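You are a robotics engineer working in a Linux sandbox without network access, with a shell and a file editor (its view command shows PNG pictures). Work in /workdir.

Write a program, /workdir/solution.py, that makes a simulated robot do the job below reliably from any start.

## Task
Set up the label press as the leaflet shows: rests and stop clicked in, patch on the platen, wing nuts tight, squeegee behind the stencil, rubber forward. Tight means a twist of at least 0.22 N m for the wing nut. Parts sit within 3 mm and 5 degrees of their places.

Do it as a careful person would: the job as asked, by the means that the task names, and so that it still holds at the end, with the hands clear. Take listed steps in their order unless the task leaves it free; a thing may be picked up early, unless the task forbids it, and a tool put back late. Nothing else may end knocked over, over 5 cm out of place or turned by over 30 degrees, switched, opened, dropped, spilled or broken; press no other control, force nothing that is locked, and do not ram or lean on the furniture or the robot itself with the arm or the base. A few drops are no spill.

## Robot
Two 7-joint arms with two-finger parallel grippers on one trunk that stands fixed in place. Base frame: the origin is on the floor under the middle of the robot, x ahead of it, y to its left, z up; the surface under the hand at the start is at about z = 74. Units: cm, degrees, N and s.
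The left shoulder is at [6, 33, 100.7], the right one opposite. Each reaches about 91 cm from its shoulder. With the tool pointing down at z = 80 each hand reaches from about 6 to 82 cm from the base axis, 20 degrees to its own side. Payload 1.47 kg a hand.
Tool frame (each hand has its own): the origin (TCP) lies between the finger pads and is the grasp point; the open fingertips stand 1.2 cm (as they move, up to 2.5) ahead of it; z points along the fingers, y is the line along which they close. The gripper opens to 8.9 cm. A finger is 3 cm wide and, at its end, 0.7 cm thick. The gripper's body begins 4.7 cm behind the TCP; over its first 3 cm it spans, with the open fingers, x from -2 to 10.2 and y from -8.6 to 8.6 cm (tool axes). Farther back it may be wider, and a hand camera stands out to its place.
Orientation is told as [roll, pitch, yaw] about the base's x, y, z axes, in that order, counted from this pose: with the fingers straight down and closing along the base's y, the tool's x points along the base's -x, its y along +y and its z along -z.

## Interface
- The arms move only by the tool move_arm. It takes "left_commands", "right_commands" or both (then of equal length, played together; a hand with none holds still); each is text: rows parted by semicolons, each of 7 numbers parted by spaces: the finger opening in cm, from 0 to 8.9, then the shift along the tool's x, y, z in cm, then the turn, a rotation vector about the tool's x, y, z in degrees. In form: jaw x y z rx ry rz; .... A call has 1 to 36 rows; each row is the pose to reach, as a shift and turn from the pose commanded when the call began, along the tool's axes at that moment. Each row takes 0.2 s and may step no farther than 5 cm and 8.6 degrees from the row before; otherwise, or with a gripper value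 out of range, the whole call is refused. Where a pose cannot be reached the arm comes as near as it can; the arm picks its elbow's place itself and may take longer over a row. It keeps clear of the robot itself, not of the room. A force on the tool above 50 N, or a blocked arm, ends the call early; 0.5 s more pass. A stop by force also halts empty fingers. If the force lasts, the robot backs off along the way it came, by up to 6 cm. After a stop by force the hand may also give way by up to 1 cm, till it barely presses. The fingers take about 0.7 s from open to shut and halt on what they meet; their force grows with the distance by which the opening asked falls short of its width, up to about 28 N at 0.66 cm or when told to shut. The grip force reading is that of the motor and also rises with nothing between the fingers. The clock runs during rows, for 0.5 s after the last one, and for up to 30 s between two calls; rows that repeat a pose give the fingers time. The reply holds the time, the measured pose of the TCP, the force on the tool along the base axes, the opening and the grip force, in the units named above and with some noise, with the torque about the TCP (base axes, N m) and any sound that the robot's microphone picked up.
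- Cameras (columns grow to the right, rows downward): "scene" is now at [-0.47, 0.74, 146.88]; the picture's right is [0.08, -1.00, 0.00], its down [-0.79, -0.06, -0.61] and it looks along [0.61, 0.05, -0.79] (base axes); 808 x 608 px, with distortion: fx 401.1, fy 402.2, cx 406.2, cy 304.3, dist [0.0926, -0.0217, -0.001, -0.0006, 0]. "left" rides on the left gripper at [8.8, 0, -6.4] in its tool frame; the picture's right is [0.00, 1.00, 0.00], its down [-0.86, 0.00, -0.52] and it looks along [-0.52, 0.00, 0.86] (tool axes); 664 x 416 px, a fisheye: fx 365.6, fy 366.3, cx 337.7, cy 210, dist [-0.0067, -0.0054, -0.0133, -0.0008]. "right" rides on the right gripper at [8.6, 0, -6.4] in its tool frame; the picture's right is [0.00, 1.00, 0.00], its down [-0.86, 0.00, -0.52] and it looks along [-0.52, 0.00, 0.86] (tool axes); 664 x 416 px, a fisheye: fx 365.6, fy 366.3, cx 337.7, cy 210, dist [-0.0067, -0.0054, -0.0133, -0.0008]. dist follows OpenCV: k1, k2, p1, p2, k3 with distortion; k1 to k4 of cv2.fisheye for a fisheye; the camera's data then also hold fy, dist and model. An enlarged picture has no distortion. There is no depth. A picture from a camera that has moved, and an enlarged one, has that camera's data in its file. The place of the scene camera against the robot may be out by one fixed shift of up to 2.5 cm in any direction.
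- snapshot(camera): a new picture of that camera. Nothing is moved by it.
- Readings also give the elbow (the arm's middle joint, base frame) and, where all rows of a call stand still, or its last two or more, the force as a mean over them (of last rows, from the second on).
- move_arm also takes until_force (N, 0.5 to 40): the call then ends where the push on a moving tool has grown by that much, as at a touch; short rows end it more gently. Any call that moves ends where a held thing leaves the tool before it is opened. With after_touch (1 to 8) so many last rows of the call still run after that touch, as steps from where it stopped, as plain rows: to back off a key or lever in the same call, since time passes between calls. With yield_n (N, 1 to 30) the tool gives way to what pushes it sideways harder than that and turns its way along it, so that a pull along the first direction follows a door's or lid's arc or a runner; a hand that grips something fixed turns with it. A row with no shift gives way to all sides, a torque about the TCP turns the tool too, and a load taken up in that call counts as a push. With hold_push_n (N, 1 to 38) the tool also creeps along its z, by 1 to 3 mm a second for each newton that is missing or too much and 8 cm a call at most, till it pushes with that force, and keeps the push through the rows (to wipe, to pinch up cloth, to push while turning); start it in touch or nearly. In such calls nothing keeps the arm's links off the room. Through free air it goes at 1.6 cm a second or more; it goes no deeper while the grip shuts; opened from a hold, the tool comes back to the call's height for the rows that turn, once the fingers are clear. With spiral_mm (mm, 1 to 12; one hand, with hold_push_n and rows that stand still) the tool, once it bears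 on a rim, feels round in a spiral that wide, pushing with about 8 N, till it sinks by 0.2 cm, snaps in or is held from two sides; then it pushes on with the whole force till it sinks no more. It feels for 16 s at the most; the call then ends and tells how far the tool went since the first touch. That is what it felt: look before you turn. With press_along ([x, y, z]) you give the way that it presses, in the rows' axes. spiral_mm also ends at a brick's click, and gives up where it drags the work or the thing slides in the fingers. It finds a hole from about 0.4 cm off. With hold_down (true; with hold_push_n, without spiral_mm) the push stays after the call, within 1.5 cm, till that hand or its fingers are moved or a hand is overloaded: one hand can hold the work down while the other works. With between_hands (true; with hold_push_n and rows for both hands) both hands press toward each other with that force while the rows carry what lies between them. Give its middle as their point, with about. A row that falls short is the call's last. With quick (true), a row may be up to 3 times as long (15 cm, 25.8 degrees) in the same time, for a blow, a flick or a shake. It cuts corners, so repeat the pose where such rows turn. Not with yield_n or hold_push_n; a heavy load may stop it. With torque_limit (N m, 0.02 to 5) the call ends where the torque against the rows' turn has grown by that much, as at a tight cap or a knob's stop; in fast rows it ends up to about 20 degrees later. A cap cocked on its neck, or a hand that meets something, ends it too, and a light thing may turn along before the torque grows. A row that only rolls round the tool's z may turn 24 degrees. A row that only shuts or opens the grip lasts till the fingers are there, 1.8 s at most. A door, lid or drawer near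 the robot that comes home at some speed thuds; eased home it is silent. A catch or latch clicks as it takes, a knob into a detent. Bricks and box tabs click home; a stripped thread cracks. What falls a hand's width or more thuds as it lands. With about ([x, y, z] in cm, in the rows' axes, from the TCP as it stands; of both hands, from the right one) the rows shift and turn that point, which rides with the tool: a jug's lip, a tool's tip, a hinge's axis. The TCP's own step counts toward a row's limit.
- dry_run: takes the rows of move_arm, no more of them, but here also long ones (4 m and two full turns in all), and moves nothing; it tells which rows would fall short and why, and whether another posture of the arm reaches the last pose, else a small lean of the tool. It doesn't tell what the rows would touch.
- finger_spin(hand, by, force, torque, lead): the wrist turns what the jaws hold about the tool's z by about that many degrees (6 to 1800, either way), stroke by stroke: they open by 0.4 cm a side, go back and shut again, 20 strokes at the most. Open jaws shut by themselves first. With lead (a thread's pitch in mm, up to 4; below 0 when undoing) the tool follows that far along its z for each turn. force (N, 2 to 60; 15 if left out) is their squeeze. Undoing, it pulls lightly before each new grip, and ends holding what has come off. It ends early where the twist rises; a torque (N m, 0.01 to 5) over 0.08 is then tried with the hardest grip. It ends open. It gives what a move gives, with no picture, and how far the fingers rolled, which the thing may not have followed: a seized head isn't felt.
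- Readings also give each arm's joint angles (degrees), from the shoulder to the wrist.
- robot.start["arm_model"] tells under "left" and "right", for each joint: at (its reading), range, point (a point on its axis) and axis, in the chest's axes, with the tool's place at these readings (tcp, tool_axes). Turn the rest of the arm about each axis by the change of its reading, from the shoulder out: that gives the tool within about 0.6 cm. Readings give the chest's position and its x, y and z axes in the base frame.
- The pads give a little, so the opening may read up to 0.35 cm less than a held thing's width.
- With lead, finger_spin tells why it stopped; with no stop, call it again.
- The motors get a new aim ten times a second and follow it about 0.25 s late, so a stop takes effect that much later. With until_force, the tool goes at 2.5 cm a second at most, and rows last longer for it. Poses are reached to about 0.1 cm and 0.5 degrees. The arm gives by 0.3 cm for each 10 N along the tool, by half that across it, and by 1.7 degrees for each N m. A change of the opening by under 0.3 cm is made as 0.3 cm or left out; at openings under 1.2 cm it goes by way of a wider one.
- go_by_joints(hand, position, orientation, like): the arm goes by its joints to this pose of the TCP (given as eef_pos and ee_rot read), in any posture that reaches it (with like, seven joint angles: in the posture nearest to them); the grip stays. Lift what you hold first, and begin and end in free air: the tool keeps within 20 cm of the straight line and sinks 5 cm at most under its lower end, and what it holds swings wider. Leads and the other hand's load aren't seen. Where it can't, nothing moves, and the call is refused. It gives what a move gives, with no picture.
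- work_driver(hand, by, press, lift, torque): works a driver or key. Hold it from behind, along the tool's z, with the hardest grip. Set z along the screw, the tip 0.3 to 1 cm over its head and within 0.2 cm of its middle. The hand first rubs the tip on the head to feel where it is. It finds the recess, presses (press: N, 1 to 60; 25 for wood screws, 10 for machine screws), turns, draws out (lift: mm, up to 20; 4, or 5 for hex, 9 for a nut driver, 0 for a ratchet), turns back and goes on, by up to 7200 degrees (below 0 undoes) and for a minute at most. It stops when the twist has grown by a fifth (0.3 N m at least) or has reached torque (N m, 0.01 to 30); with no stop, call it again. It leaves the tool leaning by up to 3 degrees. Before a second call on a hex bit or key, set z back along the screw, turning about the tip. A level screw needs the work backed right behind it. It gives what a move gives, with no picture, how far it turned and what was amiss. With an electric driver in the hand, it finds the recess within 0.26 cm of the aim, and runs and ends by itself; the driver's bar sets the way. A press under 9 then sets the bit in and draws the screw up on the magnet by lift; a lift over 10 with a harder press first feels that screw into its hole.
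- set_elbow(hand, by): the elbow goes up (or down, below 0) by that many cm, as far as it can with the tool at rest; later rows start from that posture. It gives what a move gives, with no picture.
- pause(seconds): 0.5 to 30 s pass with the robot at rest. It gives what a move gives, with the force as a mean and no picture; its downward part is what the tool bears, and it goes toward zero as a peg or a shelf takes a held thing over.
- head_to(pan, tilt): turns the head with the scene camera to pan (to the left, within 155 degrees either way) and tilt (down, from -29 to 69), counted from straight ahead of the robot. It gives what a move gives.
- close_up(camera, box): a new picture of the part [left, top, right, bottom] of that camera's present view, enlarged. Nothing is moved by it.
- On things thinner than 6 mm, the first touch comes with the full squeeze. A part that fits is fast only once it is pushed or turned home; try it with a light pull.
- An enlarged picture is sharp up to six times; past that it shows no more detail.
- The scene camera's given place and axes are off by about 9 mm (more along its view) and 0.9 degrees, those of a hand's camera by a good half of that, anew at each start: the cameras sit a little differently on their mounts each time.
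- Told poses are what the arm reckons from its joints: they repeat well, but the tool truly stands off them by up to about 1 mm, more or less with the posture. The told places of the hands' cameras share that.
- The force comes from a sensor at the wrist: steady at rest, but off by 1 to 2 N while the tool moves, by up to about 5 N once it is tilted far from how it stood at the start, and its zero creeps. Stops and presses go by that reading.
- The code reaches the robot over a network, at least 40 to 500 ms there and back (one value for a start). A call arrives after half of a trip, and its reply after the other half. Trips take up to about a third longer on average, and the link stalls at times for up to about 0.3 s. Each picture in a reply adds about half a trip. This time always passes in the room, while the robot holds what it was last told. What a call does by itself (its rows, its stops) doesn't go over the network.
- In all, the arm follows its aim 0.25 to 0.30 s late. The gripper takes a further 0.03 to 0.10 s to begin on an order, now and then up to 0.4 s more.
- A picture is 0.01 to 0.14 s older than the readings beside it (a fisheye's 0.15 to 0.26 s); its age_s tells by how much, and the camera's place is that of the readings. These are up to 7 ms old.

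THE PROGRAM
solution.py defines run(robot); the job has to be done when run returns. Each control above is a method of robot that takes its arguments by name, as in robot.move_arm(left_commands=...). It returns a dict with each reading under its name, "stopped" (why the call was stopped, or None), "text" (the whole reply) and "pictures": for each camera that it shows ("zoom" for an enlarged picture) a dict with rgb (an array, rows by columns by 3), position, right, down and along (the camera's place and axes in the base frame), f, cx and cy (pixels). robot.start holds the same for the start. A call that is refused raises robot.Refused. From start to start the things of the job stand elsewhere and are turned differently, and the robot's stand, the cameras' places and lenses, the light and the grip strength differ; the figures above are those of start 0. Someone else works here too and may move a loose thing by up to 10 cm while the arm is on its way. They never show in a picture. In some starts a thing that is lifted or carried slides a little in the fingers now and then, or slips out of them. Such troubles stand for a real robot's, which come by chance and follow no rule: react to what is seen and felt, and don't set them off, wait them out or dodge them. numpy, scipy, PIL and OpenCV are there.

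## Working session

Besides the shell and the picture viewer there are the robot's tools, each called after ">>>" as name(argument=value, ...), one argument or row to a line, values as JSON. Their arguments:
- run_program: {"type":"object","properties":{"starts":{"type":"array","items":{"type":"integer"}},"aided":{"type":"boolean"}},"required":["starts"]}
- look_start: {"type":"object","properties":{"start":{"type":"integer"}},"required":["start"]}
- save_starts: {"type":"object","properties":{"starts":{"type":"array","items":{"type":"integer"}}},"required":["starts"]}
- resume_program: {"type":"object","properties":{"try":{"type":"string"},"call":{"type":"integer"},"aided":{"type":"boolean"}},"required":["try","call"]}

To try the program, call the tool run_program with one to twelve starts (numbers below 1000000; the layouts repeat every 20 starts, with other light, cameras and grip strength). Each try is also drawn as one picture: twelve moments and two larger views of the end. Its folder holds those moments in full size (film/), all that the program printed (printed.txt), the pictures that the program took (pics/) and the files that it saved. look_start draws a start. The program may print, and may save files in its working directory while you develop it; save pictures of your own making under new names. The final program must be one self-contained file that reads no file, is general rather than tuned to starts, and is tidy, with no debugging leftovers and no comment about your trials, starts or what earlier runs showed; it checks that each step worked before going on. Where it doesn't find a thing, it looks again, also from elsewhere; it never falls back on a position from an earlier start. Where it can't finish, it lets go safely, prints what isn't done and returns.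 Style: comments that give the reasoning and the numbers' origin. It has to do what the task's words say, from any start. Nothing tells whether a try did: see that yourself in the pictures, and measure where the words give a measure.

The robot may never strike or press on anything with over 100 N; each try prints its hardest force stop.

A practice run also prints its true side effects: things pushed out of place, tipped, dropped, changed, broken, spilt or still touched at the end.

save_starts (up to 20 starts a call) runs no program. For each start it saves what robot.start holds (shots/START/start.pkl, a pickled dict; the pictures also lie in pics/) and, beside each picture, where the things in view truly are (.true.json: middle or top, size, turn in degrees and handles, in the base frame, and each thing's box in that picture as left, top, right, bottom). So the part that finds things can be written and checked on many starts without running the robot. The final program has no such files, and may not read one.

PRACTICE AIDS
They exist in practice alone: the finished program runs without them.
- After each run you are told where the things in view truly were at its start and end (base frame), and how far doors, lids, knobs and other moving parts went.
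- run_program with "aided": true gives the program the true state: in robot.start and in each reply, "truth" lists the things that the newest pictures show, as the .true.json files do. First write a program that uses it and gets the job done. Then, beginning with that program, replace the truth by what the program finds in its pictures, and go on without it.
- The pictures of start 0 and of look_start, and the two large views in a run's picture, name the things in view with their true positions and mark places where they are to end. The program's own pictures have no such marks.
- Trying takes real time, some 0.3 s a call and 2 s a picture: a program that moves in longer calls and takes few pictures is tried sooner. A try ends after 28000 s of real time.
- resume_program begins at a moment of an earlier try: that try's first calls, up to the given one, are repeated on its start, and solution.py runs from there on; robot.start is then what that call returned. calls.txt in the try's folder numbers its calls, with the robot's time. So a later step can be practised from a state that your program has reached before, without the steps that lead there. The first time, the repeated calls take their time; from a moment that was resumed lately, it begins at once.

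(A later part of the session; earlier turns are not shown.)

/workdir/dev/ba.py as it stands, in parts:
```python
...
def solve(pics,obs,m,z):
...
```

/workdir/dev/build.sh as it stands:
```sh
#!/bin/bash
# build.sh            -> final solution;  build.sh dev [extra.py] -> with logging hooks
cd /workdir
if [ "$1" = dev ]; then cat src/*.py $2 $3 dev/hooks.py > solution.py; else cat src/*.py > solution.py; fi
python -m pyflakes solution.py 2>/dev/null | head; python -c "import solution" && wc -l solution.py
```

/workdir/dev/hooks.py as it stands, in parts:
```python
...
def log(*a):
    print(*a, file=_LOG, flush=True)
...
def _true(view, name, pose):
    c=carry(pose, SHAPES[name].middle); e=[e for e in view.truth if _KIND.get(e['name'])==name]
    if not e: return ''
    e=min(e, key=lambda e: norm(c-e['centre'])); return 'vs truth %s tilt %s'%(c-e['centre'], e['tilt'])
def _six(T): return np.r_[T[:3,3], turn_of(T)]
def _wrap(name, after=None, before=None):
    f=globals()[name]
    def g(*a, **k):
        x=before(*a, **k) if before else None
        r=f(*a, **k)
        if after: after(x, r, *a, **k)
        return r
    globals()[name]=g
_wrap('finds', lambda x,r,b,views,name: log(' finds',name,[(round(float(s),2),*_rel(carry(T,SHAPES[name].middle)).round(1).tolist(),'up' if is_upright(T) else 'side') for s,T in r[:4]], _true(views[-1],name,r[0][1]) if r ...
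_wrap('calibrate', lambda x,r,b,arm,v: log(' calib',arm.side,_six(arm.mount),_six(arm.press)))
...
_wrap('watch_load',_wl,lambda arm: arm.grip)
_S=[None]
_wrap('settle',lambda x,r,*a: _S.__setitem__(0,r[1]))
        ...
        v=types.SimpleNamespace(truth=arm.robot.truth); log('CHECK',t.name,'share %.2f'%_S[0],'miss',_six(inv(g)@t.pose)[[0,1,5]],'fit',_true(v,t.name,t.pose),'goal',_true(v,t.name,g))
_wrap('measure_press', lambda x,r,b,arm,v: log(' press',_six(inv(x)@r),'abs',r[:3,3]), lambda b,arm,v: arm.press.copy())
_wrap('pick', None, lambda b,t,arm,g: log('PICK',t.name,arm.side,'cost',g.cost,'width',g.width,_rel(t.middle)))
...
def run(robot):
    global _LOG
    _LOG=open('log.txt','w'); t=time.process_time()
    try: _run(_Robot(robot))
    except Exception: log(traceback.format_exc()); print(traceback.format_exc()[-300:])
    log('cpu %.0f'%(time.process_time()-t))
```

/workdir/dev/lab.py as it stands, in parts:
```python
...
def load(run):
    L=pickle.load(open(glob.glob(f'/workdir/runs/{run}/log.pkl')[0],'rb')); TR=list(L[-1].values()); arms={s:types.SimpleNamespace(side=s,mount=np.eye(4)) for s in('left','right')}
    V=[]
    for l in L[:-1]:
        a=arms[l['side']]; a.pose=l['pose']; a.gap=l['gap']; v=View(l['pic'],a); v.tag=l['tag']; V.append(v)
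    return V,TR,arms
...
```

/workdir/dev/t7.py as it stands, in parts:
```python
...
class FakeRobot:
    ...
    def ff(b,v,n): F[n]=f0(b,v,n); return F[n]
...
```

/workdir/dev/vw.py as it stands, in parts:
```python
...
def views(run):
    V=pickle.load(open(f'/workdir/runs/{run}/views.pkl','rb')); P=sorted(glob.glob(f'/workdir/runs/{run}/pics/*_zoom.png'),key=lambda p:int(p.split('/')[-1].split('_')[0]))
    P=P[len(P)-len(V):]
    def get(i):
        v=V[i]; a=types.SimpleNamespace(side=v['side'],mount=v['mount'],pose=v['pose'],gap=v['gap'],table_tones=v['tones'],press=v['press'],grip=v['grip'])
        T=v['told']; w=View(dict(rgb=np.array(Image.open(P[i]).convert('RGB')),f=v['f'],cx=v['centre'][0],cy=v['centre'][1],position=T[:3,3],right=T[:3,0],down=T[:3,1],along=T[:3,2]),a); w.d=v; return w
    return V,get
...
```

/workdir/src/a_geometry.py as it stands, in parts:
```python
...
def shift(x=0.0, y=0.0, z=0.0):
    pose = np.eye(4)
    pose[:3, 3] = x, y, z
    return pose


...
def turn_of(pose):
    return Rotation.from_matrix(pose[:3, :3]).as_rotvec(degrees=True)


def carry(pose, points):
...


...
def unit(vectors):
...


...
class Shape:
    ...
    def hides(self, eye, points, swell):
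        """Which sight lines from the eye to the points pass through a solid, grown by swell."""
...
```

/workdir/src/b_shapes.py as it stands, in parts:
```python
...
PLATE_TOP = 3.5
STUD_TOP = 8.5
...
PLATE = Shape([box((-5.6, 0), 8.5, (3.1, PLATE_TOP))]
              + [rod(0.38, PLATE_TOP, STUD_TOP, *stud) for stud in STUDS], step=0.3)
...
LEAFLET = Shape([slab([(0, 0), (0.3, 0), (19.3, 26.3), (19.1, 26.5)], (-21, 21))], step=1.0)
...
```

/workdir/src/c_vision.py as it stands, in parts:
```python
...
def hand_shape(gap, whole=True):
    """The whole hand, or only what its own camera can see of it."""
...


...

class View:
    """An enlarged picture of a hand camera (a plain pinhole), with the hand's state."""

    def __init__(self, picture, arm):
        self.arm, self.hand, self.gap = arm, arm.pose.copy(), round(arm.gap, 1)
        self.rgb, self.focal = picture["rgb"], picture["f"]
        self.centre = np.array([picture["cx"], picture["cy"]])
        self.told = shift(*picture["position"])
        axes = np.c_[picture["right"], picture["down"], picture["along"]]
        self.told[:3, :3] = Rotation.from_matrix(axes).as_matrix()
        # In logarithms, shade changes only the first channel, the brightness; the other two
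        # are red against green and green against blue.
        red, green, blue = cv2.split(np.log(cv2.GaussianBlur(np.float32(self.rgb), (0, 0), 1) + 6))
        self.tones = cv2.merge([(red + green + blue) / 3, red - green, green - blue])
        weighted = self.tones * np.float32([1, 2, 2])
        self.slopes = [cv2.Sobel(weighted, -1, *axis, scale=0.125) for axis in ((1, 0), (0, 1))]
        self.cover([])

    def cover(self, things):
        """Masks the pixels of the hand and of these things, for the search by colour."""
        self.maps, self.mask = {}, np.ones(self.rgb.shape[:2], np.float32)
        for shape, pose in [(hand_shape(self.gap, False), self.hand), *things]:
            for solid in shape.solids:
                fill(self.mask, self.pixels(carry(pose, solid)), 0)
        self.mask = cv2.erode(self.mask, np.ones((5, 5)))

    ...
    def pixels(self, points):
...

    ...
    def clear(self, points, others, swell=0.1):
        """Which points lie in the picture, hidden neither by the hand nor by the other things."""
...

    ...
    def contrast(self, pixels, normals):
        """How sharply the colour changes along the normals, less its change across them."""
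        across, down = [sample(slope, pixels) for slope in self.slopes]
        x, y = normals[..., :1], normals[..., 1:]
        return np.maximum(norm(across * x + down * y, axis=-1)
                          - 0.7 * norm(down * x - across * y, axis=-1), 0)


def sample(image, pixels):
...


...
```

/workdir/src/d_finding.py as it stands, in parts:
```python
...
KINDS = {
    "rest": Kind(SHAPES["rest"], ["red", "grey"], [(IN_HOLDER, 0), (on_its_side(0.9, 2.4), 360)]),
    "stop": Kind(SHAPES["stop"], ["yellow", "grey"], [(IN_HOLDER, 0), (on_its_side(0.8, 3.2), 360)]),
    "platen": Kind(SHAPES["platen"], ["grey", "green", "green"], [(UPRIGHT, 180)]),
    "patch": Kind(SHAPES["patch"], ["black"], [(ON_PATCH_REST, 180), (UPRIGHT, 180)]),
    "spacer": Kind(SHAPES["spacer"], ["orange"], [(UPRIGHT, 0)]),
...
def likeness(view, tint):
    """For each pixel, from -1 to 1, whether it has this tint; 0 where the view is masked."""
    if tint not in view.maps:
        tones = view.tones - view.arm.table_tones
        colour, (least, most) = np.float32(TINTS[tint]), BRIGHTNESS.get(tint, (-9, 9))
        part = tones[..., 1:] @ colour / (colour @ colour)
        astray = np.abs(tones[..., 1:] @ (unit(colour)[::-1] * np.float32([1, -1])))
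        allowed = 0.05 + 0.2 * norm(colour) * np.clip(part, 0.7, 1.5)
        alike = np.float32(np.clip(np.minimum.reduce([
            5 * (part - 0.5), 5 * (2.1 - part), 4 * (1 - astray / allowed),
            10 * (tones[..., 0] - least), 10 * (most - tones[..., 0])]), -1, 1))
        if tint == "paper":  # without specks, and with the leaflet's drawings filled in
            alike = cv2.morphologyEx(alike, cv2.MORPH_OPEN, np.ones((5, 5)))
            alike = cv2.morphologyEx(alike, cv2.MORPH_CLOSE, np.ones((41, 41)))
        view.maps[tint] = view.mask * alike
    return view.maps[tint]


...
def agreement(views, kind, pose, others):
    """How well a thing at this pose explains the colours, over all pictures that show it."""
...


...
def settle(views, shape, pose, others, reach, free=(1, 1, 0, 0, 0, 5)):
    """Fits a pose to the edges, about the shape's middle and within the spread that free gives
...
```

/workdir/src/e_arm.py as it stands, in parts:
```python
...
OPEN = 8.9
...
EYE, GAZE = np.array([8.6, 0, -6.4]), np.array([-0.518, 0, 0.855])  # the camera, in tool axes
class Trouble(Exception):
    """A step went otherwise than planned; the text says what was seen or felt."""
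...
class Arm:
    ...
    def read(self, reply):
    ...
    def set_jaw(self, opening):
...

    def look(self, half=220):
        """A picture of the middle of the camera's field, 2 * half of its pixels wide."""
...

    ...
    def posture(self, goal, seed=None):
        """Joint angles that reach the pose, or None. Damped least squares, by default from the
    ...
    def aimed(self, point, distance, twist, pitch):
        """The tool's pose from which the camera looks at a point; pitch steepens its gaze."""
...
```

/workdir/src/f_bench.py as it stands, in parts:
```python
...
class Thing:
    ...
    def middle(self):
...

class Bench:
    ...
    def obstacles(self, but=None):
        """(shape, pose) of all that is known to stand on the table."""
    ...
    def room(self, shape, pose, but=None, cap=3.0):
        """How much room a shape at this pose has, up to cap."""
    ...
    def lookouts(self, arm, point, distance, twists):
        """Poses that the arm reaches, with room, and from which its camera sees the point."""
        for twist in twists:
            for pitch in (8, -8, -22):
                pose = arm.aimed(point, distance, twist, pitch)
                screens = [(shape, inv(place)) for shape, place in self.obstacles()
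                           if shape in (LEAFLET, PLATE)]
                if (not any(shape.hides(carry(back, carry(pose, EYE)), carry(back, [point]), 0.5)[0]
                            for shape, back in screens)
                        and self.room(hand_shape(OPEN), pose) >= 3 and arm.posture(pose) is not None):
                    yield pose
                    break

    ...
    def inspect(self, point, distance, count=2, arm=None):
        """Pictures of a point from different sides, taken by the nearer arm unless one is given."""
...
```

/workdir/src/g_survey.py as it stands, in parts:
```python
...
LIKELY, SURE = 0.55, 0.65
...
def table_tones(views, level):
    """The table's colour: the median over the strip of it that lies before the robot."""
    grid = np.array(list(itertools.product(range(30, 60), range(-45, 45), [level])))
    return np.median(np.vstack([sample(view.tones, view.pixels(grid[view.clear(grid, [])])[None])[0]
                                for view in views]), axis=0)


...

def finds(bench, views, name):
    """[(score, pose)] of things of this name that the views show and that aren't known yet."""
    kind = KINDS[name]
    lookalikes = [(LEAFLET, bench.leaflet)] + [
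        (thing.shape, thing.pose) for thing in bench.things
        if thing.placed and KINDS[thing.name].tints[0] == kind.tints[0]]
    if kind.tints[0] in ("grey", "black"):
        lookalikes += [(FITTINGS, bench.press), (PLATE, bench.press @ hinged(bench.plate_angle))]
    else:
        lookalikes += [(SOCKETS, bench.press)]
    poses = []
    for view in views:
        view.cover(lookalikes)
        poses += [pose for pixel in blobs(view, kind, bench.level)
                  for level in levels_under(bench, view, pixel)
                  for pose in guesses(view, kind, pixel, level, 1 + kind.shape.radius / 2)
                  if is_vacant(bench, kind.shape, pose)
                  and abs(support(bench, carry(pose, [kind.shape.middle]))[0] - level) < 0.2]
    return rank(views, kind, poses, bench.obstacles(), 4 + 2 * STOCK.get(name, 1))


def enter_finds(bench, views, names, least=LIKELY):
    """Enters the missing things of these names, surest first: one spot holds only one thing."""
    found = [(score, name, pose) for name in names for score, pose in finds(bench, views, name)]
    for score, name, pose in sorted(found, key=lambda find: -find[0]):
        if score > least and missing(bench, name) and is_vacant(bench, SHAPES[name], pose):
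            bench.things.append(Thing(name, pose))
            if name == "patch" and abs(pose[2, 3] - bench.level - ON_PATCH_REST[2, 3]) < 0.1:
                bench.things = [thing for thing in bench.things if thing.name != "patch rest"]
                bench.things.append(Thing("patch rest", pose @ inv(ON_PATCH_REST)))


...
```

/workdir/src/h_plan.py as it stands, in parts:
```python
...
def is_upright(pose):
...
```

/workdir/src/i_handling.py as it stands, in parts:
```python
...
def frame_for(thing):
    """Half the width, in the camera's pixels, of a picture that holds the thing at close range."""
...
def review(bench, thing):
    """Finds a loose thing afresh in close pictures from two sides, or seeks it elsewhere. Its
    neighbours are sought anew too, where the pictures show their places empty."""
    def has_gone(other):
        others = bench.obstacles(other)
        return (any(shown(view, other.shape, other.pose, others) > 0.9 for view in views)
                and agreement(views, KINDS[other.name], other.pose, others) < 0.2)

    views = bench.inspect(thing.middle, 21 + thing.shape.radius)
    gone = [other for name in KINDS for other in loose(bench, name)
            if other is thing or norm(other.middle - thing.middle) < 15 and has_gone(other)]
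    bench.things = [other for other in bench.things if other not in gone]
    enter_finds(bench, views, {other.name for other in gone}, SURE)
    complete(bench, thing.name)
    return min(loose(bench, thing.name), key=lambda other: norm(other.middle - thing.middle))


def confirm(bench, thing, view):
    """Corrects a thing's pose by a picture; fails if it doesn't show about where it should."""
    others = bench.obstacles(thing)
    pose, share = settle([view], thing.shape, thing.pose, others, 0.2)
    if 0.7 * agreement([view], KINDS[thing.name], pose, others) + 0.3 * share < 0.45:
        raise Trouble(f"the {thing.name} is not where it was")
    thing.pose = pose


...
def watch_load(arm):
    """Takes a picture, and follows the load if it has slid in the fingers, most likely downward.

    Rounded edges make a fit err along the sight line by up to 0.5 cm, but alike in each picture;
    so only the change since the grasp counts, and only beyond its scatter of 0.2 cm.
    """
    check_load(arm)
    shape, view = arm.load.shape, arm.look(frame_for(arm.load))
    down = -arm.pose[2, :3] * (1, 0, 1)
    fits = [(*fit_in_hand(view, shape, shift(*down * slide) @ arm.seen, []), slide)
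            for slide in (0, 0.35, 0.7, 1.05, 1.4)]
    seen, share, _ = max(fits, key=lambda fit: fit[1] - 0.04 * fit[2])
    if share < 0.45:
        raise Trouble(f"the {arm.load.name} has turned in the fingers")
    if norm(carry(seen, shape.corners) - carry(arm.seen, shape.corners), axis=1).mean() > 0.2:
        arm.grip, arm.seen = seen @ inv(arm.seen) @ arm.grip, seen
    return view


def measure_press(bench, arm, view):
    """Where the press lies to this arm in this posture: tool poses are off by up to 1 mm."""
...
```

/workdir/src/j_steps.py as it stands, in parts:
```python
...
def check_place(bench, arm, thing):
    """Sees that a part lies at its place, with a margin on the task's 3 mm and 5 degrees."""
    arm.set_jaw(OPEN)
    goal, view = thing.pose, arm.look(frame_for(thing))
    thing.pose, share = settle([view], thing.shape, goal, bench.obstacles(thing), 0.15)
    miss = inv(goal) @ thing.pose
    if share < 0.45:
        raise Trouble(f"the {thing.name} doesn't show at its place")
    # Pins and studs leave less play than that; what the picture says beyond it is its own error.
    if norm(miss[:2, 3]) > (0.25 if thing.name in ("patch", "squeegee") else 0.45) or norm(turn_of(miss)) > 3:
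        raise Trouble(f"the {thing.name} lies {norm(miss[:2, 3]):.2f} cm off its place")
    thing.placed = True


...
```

```bash
cd /workdir/dev; cat t7.py; cat t8.py; cat vw.py
```

```text
from t4 import *
class FakeRobot:
    start=pickle.load(open('/workdir/shots/0/start.pkl','rb'))
for run in (['009_start17']+RUNS)[int(sys.argv[1]):int(sys.argv[2])]:
    V,things,arms,leaf=ready(run); t=time.time(); b=Bench(FakeRobot); b.arms=list(arms.values())
    for a in b.arms: a.mount=np.eye(4); a.load=None; a.gap=8.9
    S=[v for v in V if v.tag=='survey']; C=[v for v in V if v.tag=='press']
    for a in b.arms: a.table_tones=table_tones([v for v in S if v.arm is a],74)
    b.press=find_press(S,74); b.leaflet=find_leaflet(S,b.press); T=[time.time()-t]
    for a in b.arms: calibrate(b,a,[v for v in S+C if v.arm is a])
    b.level=np.mean([a.press[2,3] for a in b.arms]); b.leaflet=find_leaflet(S,b.press); T+=[time.time()-t]
    measure_plate(b,C); T+=[time.time()-t]
    F={}; G=sys.modules['lab'].__dict__; f0=G['finds']
    def ff(b,v,n): F[n]=f0(b,v,n); return F[n]
    G['finds']=ff
    enter_finds(b,S,[*STOCK,'holder']); T+=[time.time()-t]
    G['finds']=f0
    print({n:[(round(float(s),2),)+((round(float(err(n,T,things)[0]),1),int(err(n,T,things)[1])) if err(n,T,things)[0]>.4 or err(n,T,things)[1]>8 else ()) for s,T in l if s>.45] for n,l in F.items()}) if len(sys.argv)>3 else 0
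    E=[(th.name,*err(th.name,th.pose,things)) for th in b.things]
    print(run,b.press[:3,3],round(b.plate_angle,1),np.array(T),'missing',[n for n in [*STOCK,'holder'] if missing(b,n)],'bad',[(n,round(float(d),1),int(a)) for n,d,a in E if d>.4 or a>5],flush=True)
    if len(sys.argv)>4:
        n=sys.argv[4]; mont([draw(v,[(SHAPES[n],T,[]) for s,T in F[n][:3]]) for v in S],cols=3,size=520)
from prep import *
class FakeRobot:
    start=pickle.load(open('/workdir/shots/0/start.pkl','rb'))
def goals_of(b):
    P=b.press; any_=lambda x,y,z:[P@shift(x,y,z)@turn(z=a) for a in ANY_YAW]; two=lambda x,z:[P@shift(x,0,z)@turn(z=a) for a in (0,180)]
    return ([('stop',any_(*YELLOW_SOCKET,1.),2.8)]+[('rest',any_(*s,1.),2.8) for s in RED_SOCKETS]+[('platen',two(-15.1,1.8),3.3),('patch',two(-15.1,3.8),3)]
      +[('spacer',any_(*s,3.5),7) for s in STUDS]+[('screen',[P@shift(-11.95,0,4.3)],6.2),('bar',two(-4,6.1),4.4)]+[('nut',any_(*s,7.1),3.4) for s in STUDS]+[('squeegee',[P@shift(-9.2,0,4.45)],4.7)])
def world(s):
    T=truth(s); b=Bench(FakeRobot); piv=[e for e in T if 'pivot' in e][0]['pivot']; b.press=shift(*piv[:2],74); b.plate_angle=0
    l=[e for e in T if 'leaf' in e['name']]
    b.leaflet=shift(*l[0]['centre'][:2],74)@turn(z=l[0]['yaw']+90)@shift(x=-9.65) if l else b.press@{0:shift(10.3,-11.2)@turn(z=-6),1:shift(11.3,-10.4)@turn(z=-10),9:shift(13.3,7.8),17:shift(7.6,-9.8)@turn(z=-9)}.get(s,shift(13,0))
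    for e in T:
        if e['name'] in KIND:
            p=true_pose(e)
            if e['name']=='wing nut' and e['tilt']>45 and p[2,0]>0: p=p@turn(z=180)
            if not any(t.name==KIND[e['name']] and norm(t.pose[:3,3]-p[:3,3])<1 for t in b.things): b.things.append(Thing(KIND[e['name']],p))
    return b
def desc(p,th):
    a=p.arm; A=th.pose@p.grasp.pose; B=p.goal@p.grasp.pose
    return f"{a.side[0]}{p.cost:.1f}"+(f"/{np.degrees(np.arccos(-A[2,2])):.0f}/{np.degrees(np.arccos(-B[2,2])):.0f}" if min(A[2,2],B[2,2])>-.99 or max(A[2,2],B[2,2])>-.99 else '')
if __name__=='__main__':
  for s in map(int,sys.argv[1:]):
    b=world(s); t=time.time(); out=[]
    for n,G,rise in goals_of(b):
        th=[x for x in b.things if x.name==n and not x.placed][0]; txt=n[:3]+':'
        for _ in range(3):
            p=plan(b,th,th.pose,G,rise,True)
            if p: txt+=desc(p,th); th.pose=p.goal; th.placed=True; break
            try: p,r=plan_stopover(b,th,G,rise)
            except Trouble: txt+='FAIL'; th.pose=G[0]; th.placed=True; break
            txt+=desc(p,th)+f'@{r[0,3]:.0f},{r[1,3]:.0f}>'; th.pose=r
        out.append(txt)
    print(s,' '.join(out),round(time.time()-t),flush=True)
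import pickle,glob,sys,types
sys.path.insert(0,'/workdir/dev')
from lab import *
from PIL import Image
def views(run):
    V=pickle.load(open(f'/workdir/runs/{run}/views.pkl','rb')); P=sorted(glob.glob(f'/workdir/runs/{run}/pics/*_zoom.png'),key=lambda p:int(p.split('/')[-1].split('_')[0]))
    P=P[len(P)-len(V):]
    def get(i):
        v=V[i]; a=types.SimpleNamespace(side=v['side'],mount=v['mount'],pose=v['pose'],gap=v['gap'],table_tones=v['tones'],press=v['press'],grip=v['grip'])
        T=v['told']; w=View(dict(rgb=np.array(Image.open(P[i]).convert('RGB')),f=v['f'],cx=v['centre'][0],cy=v['centre'][1],position=T[:3,3],right=T[:3,0],down=T[:3,1],along=T[:3,2]),a); w.d=v; return w
    return V,get
def crop(v,p,r=6,g=.6):
    u=v.pixels(np.array(p,float)); h=int(r*v.focal/norm(v.camera[:3,3]-p))
    return (255*(cv2.getRectSubPix(v.rgb,(2*h,2*h),tuple(map(float,u)))/255.)**g).astype('uint8')
```

```bash
cd /workdir; python - <<'E'
def sub(p,a,b,n=1):
    s=open(p).read(); assert s.count(a)>=1,(p,a); open(p,'w').write(s.replace(a,b))
c='src/c_vision.py'
sub(c,'''        self.tones = cv2.merge([(red + green + blue) / 3, red - green, green - blue])
        weighted = self.tones * np.float32([1, 2, 2])
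        self.slopes = [cv2.Sobel(weighted, -1, *axis, scale=0.125) for axis in ((1, 0), (0, 1))]
''','''        tones = cv2.merge([(red + green + blue) / 3, red - green, green - blue])
        self.tones = np.float16(tones)
        self.slopes = [np.int16(cv2.Sobel(tones * np.float32([1, 2, 2]), -1, *axis, scale=FINE / 8))
                       for axis in ((1, 0), (0, 1))]
''')
sub(c,'''class View:
''','''FINE = 4096  # many pictures are held at once, so their slopes are kept as integers of this unit


class View:
''')
sub(c,"np.ones(self.rgb.shape[:2], np.float32)","np.ones(self.rgb.shape[:2], np.uint8)")
sub(c,"[sample(slope, pixels) for slope in self.slopes]","[sample(slope, pixels) / FINE for slope in self.slopes]")
d='src/d_finding.py'
sub(d,"tones = view.tones - view.arm.table_tones","tones = np.float32(view.tones) - view.arm.table_tones")
sub(d,'''        view.maps[tint] = view.mask * alike
    return view.maps[tint]''','''        view.maps[tint] = np.int8(100 * view.mask * alike)
    return view.maps[tint] * np.float32(0.01)''')
g='src/g_survey.py'
sub(g,'''    return np.median(np.vstack([sample(view.tones, view.pixels(grid[view.clear(grid, [])])[None])[0]
                                for view in views]), axis=0)''','''    tones = [sample(np.float32(view.tones), view.pixels(grid[view.clear(grid, [])])[None])[0]
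             for view in views]
    return np.median(np.vstack(tones), axis=0)''')
sub(g,'''def finds(bench, views, name):
    """[(score, pose)] of things of this name that the views show and that aren't known yet."""''','''def finds(bench, views, name, earlier):
    """[(score, pose)] of things of this name that the views show and that aren't known yet.
    The poses of earlier things are tried too: a part that sits in the press rests on no level."""''')
sub(g,'''    poses = []
    for view in views:
        view.cover(lookalikes)''','''    poses = [thing.pose for thing in earlier if thing.name == name]
    for view in views:
        view.cover(lookalikes)''')
sub(g,'''def enter_finds(bench, views, names, least=LIKELY):''','''def enter_finds(bench, views, names, least=LIKELY, earlier=()):''')
sub(g,'''    found = [(score, name, pose) for name in names for score, pose in finds(bench, views, name)]''','''    found = [(score, name, pose) for name in names for score, pose in finds(bench, views, name, earlier)]''')
i='src/i_handling.py'
sub(i,"enter_finds(bench, views, {other.name for other in gone}, SURE)","enter_finds(bench, views, sorted({other.name for other in gone}), SURE, gone)")
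sub(i,'''def confirm(bench, thing, view):
    """Corrects a thing's pose by a picture; fails if it doesn't show about where it should."""
    others = bench.obstacles(thing)
    pose, share = settle([view], thing.shape, thing.pose, others, 0.2)
    if 0.7 * agreement([view], KINDS[thing.name], pose, others) + 0.3 * share < 0.45:
''','''def refit(bench, thing, views):
    """A thing's pose in these pictures, and the share of its edges found; a round one keeps its yaw."""
    is_round = is_upright(thing.pose) and not KINDS[thing.name].restings[0][1]
    return settle(views, thing.shape, thing.pose, bench.obstacles(thing), 0.2,
                  (1, 1, 0, 0, 0, 0 if is_round else 5))


def confirm(bench, thing, view):
    """Corrects a thing's pose by a picture; fails if it doesn't show about where it should."""
    pose, share = refit(bench, thing, [view])
    if 0.7 * agreement([view], KINDS[thing.name], pose, bench.obstacles(thing)) + 0.3 * share < 0.45:
''')
sub(i,'''    Rounded edges make a fit err along the sight line by up to 0.5 cm, but alike in each picture;
    so only the change since the grasp counts, and only beyond its scatter of 0.2 cm.
''','''    Rounded edges make a fit err along the sight line by up to 0.5 cm, but much alike in each
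    picture; so only the change since the grasp counts, and only beyond its scatter of 0.2 cm.
''')
sub(i,'''        raise Trouble(f"the {arm.load.name} has turned in the fingers")
''','''        raise Trouble(f"the {arm.load.name} has turned in the fingers")
    if shape.radius < 4:  # a small thing's distance is so unsure that it is taken to have only sunk
        before, now = carry(arm.seen, shape.middle), carry(seen, shape.middle)
        ways = np.array([unit(now - EYE), down])
        astray, _ = np.linalg.solve(ways @ ways.T + 0.02 * np.eye(2), ways @ (now - before))
        seen = shift(*-astray * ways[0]) @ seen
''')
j='src/j_steps.py'
sub(j,'''    """Sees that a part lies at its place, with a margin on the task's 3 mm and 5 degrees."""
    arm.set_jaw(OPEN)
    goal, view = thing.pose, arm.look(frame_for(thing))
    thing.pose, share = settle([view], thing.shape, goal, bench.obstacles(thing), 0.15)
    miss = inv(goal) @ thing.pose
    if share < 0.45:
        raise Trouble(f"the {thing.name} doesn't show at its place")
    # Pins and studs leave less play than that; what the picture says beyond it is its own error.
    if norm(miss[:2, 3]) > (0.25 if thing.name in ("patch", "squeegee") else 0.45) or norm(turn_of(miss)) > 3:
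        raise Trouble(f"the {thing.name} lies {norm(miss[:2, 3]):.2f} cm off its place")
    thing.placed = True
''','''    """Sees that a part lies at its place, with a margin on the task's 3 mm and 5 degrees. Pins and
    studs leave less play than that, so for parts on them only a gross miss is believed."""
    def is_right(views):
        pose, share = refit(bench, thing, views)
        miss, allowed = inv(thing.pose) @ pose, 0.22 if thing.name in ("patch", "squeegee") else 0.45
        return share > 0.45 and norm(miss[:2, 3]) < allowed and norm(turn_of(miss)) < 3

    arm.set_jaw(OPEN)
    if not (is_right([arm.look(frame_for(thing))])
            or is_right(bench.inspect(over_studs(bench, thing), 21 + thing.shape.radius, 3, arm))):
        raise Trouble(f"the {thing.name} doesn't show at its place")
    thing.placed = True
''')
E
grep -n "inspect(" src/*.py
```

```text
src/f_bench.py:115:    def inspect(self, point, distance, count=2, arm=None):
src/g_survey.py:96:        close += bench.inspect(carry(bench.press, (-14, 0, BOARD_TOP)), 27, 4, arm)
src/i_handling.py:27:    views = bench.inspect(thing.middle, 21 + thing.shape.radius)
src/j_steps.py:42:        measure_plate(bench, bench.inspect(carry(bench.press, (-7, 0, 4)), 25))
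src/j_steps.py:71:            or is_right(bench.inspect(over_studs(bench, thing), 21 + thing.shape.radius, 3, arm))):
src/j_steps.py:169:    views, others = bench.inspect((*nut.middle[:2], bench.level + STUD_TOP + 1), 22), bench.obstacles(nut)
```

```bash
cd /workdir; cat > dev/ed.py <<'E'
def sub(p,a,b):
    p='/workdir/'+p; s=open(p).read(); assert s.count(a)==1,(p,s.count(a),a); open(p,'w').write(s.replace(a,b))
E
python - <<'E'
import sys; sys.path.insert(0,'dev')
from ed import sub
j='src/j_steps.py'
sub(j,"bench.inspect(over_studs(bench, thing), 21","bench.inspect(thing.middle, 21")
sub(j,"bench.inspect((*nut.middle[:2], bench.level + STUD_TOP + 1), 22), bench.obstacles(nut)","bench.inspect(nut.middle, 23), bench.obstacles(nut)")
sub(j,"carry(bench.press, (-7, 0, 4))","carry(bench.press, (-3, 0, PLATE_TOP))")
sub('src/f_bench.py','''        for twist in twists:
            for pitch in (8, -8, -22):
                pose = arm.aimed(point, distance, twist, pitch)
                screens = [(shape, inv(place)) for shape, place in self.obstacles()
                           if shape in (LEAFLET, PLATE)]
                if (not any(shape.hides(carry(back, carry(pose, EYE)), carry(back, [point]), 0.5)[0]
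                            for shape, back in screens)
                        and self.room(hand_shape(OPEN), pose) >= 3 and arm.posture(pose) is not None):
''','''        back = inv(self.leaflet)
        for twist in twists:
            for pitch in (8, -8, -22):
                pose = arm.aimed(point, distance, twist, pitch)
                if (not LEAFLET.hides(carry(back @ pose, EYE), carry(back, [point]), 0.5)[0]
                        and self.room(hand_shape(OPEN), pose) >= 3 and arm.posture(pose) is not None):
''')
h='dev/hooks.py'
sub(h,"lambda x,r,b,views,name: log(","lambda x,r,b,views,name,e: log(")
sub(h,"_true(views[-1],name,r[0][1]) if r else ''","_true(views[-1],name,r[0][1]) if r and views else ''")
s=open('/workdir/'+h).read()
a=s.index("_S=[None]"); b=s.index("_wrap('measure_press'")
s=s[:a]+'''_wrap('refit',lambda x,r,b,t,V: sys._getframe(2).f_code.co_name=='is_right' and log('CHECK',t.name,len(V),'share %.2f'%r[1],'miss',_six(inv(t.pose)@r[0])[[0,1,5]],'fit',_true(V[-1],t.name,r[0]),'goal',_true(V[-1],t.name,t.pose)) if V else 0)
'''+s[b:]
s=s.replace("log('cpu %.0f'%(time.process_time()-t))","import resource; log('cpu %.0f'%(time.process_time()-t),'MB',resource.getrusage(0).ru_maxrss//1024)")
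open('/workdir/'+h,'w').write(s)
sub('dev/t7.py',"def ff(b,v,n): F[n]=f0(b,v,n); return F[n]","def ff(b,v,n,e): F[n]=f0(b,v,n,e); return F[n]")
E
head -12 dev/lab.py; cat dev/prep.py | head -30; dev/build.sh dev; cd dev; /usr/bin/time -v python t7.py 0 3 2>&1 | grep -E "start|Maximum|Error|File"
```

```text
import glob,pickle,sys,time,types
for f in sorted(glob.glob('/workdir/src/[a-h]_*.py')): exec(compile(open(f).read(),f,'exec'))
from mont import mont
np.set_printoptions(precision=2,suppress=True,linewidth=200)
def load(run):
    L=pickle.load(open(glob.glob(f'/workdir/runs/{run}/log.pkl')[0],'rb')); TR=list(L[-1].values()); arms={s:types.SimpleNamespace(side=s,mount=np.eye(4)) for s in('left','right')}
    V=[]
    for l in L[:-1]:
        a=arms[l['side']]; a.pose=l['pose']; a.gap=l['gap']; v=View(l['pic'],a); v.tag=l['tag']; V.append(v)
    return V,TR,arms
def draw(v,items,crop=None,im=None,size=None):
    im=(255*(v.rgb/255.)**.7).astype('uint8') if im is None else im; k=2; im=cv2.resize(im,None,fx=k,fy=k); U=[]
from t1 import *
from maps import truth
KIND={'white platen':'platen','black patch':'patch','orange spacer':'spacer','violet label screen':'screen','clamp bar':'bar','label squeegee':'squeegee','red screen rest':'rest','yellow side stop':'stop','wing nut':'nut','stop holder':'holder','patch rest':'patch rest'}
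def true_pose(e):
    k=KIND[e['name']]; c=e['centre']
    if e['tilt']>45:
        if k=='nut': return shift(*c)@turn(z=e['yaw'])@turn(x=90)@turn(z=90)@shift(z=-1.15)
        return shift(*c)@turn(z=e['yaw'])@turn(y=90)@shift(z=-1.85)
    return shift(*c[:2],e['foot_top_z'][0])@turn(z=e['yaw']+(90 if k=='screen' else -90))
def ready(run):
    V,TR,arms=load(run); f=f'/tmp/cal_{run}.pkl'
    try: C=pickle.load(open(f,'rb'))
    except Exception:
        piv=[e for e in TR if 'pivot' in e][0]['pivot']; C={}
        for s,a in arms.items(): P,q=calib(V,a,shift(piv[0],piv[1],74)); C[s]=(a.mount,P)
        pickle.dump(C,open(f,'wb'))
    for s,a in arms.items(): a.mount,a.press=C[s]
    T={(e['name'],round(e['centre'][0]),round(e['centre'][1])):e for e in truth(int(run.split('start')[1]))+TR}
    things=[(KIND[e['name']],true_pose(e)) for e in T.values() if e['name'] in KIND]
    leaf=[shift(*e['centre'][:2],74)@turn(z=e['yaw']+90)@shift(x=-9.65) for e in T.values() if 'leaf' in e['name']]
    return V,things,arms,(leaf[0] if leaf else None)
def mask(v,solid,T,er=1):
    m=np.zeros(v.rgb.shape[:2],np.uint8); cv2.fillConvexPoly(m,cv2.convexHull(np.int32(v.pixels(carry(T,solid))*8)),1,8,3)
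    return cv2.erode(m,np.ones((2*er+1,2*er+1),np.uint8))>0
if __name__=='__main__':
    D={}
    for run in ['009_start17']+RUNS:
        V,things,arms,leaf=ready(run)
        for s,a in arms.items():
            ref=[]
1812 solution.py
```

```bash
cd /workdir/dev; echo 'import resource; print("MB",resource.getrusage(0).ru_maxrss//1024)' >> t7.py; python t7.py 0 3 2>&1 | tail
```

```text
009_start17 [64.52 -0.07 74.  ] 71.2 [ 2.97  6.24  8.78 21.64] missing [] bad []
010_start100 [69.67 10.02 74.05] 70.7 [ 3.32  5.7   7.42 23.87] missing [] bad []
010_start101 [64.59 14.9  74.03] 70.6 [ 2.74  5.93  8.07 28.18] missing [] bad []
MB 961
```

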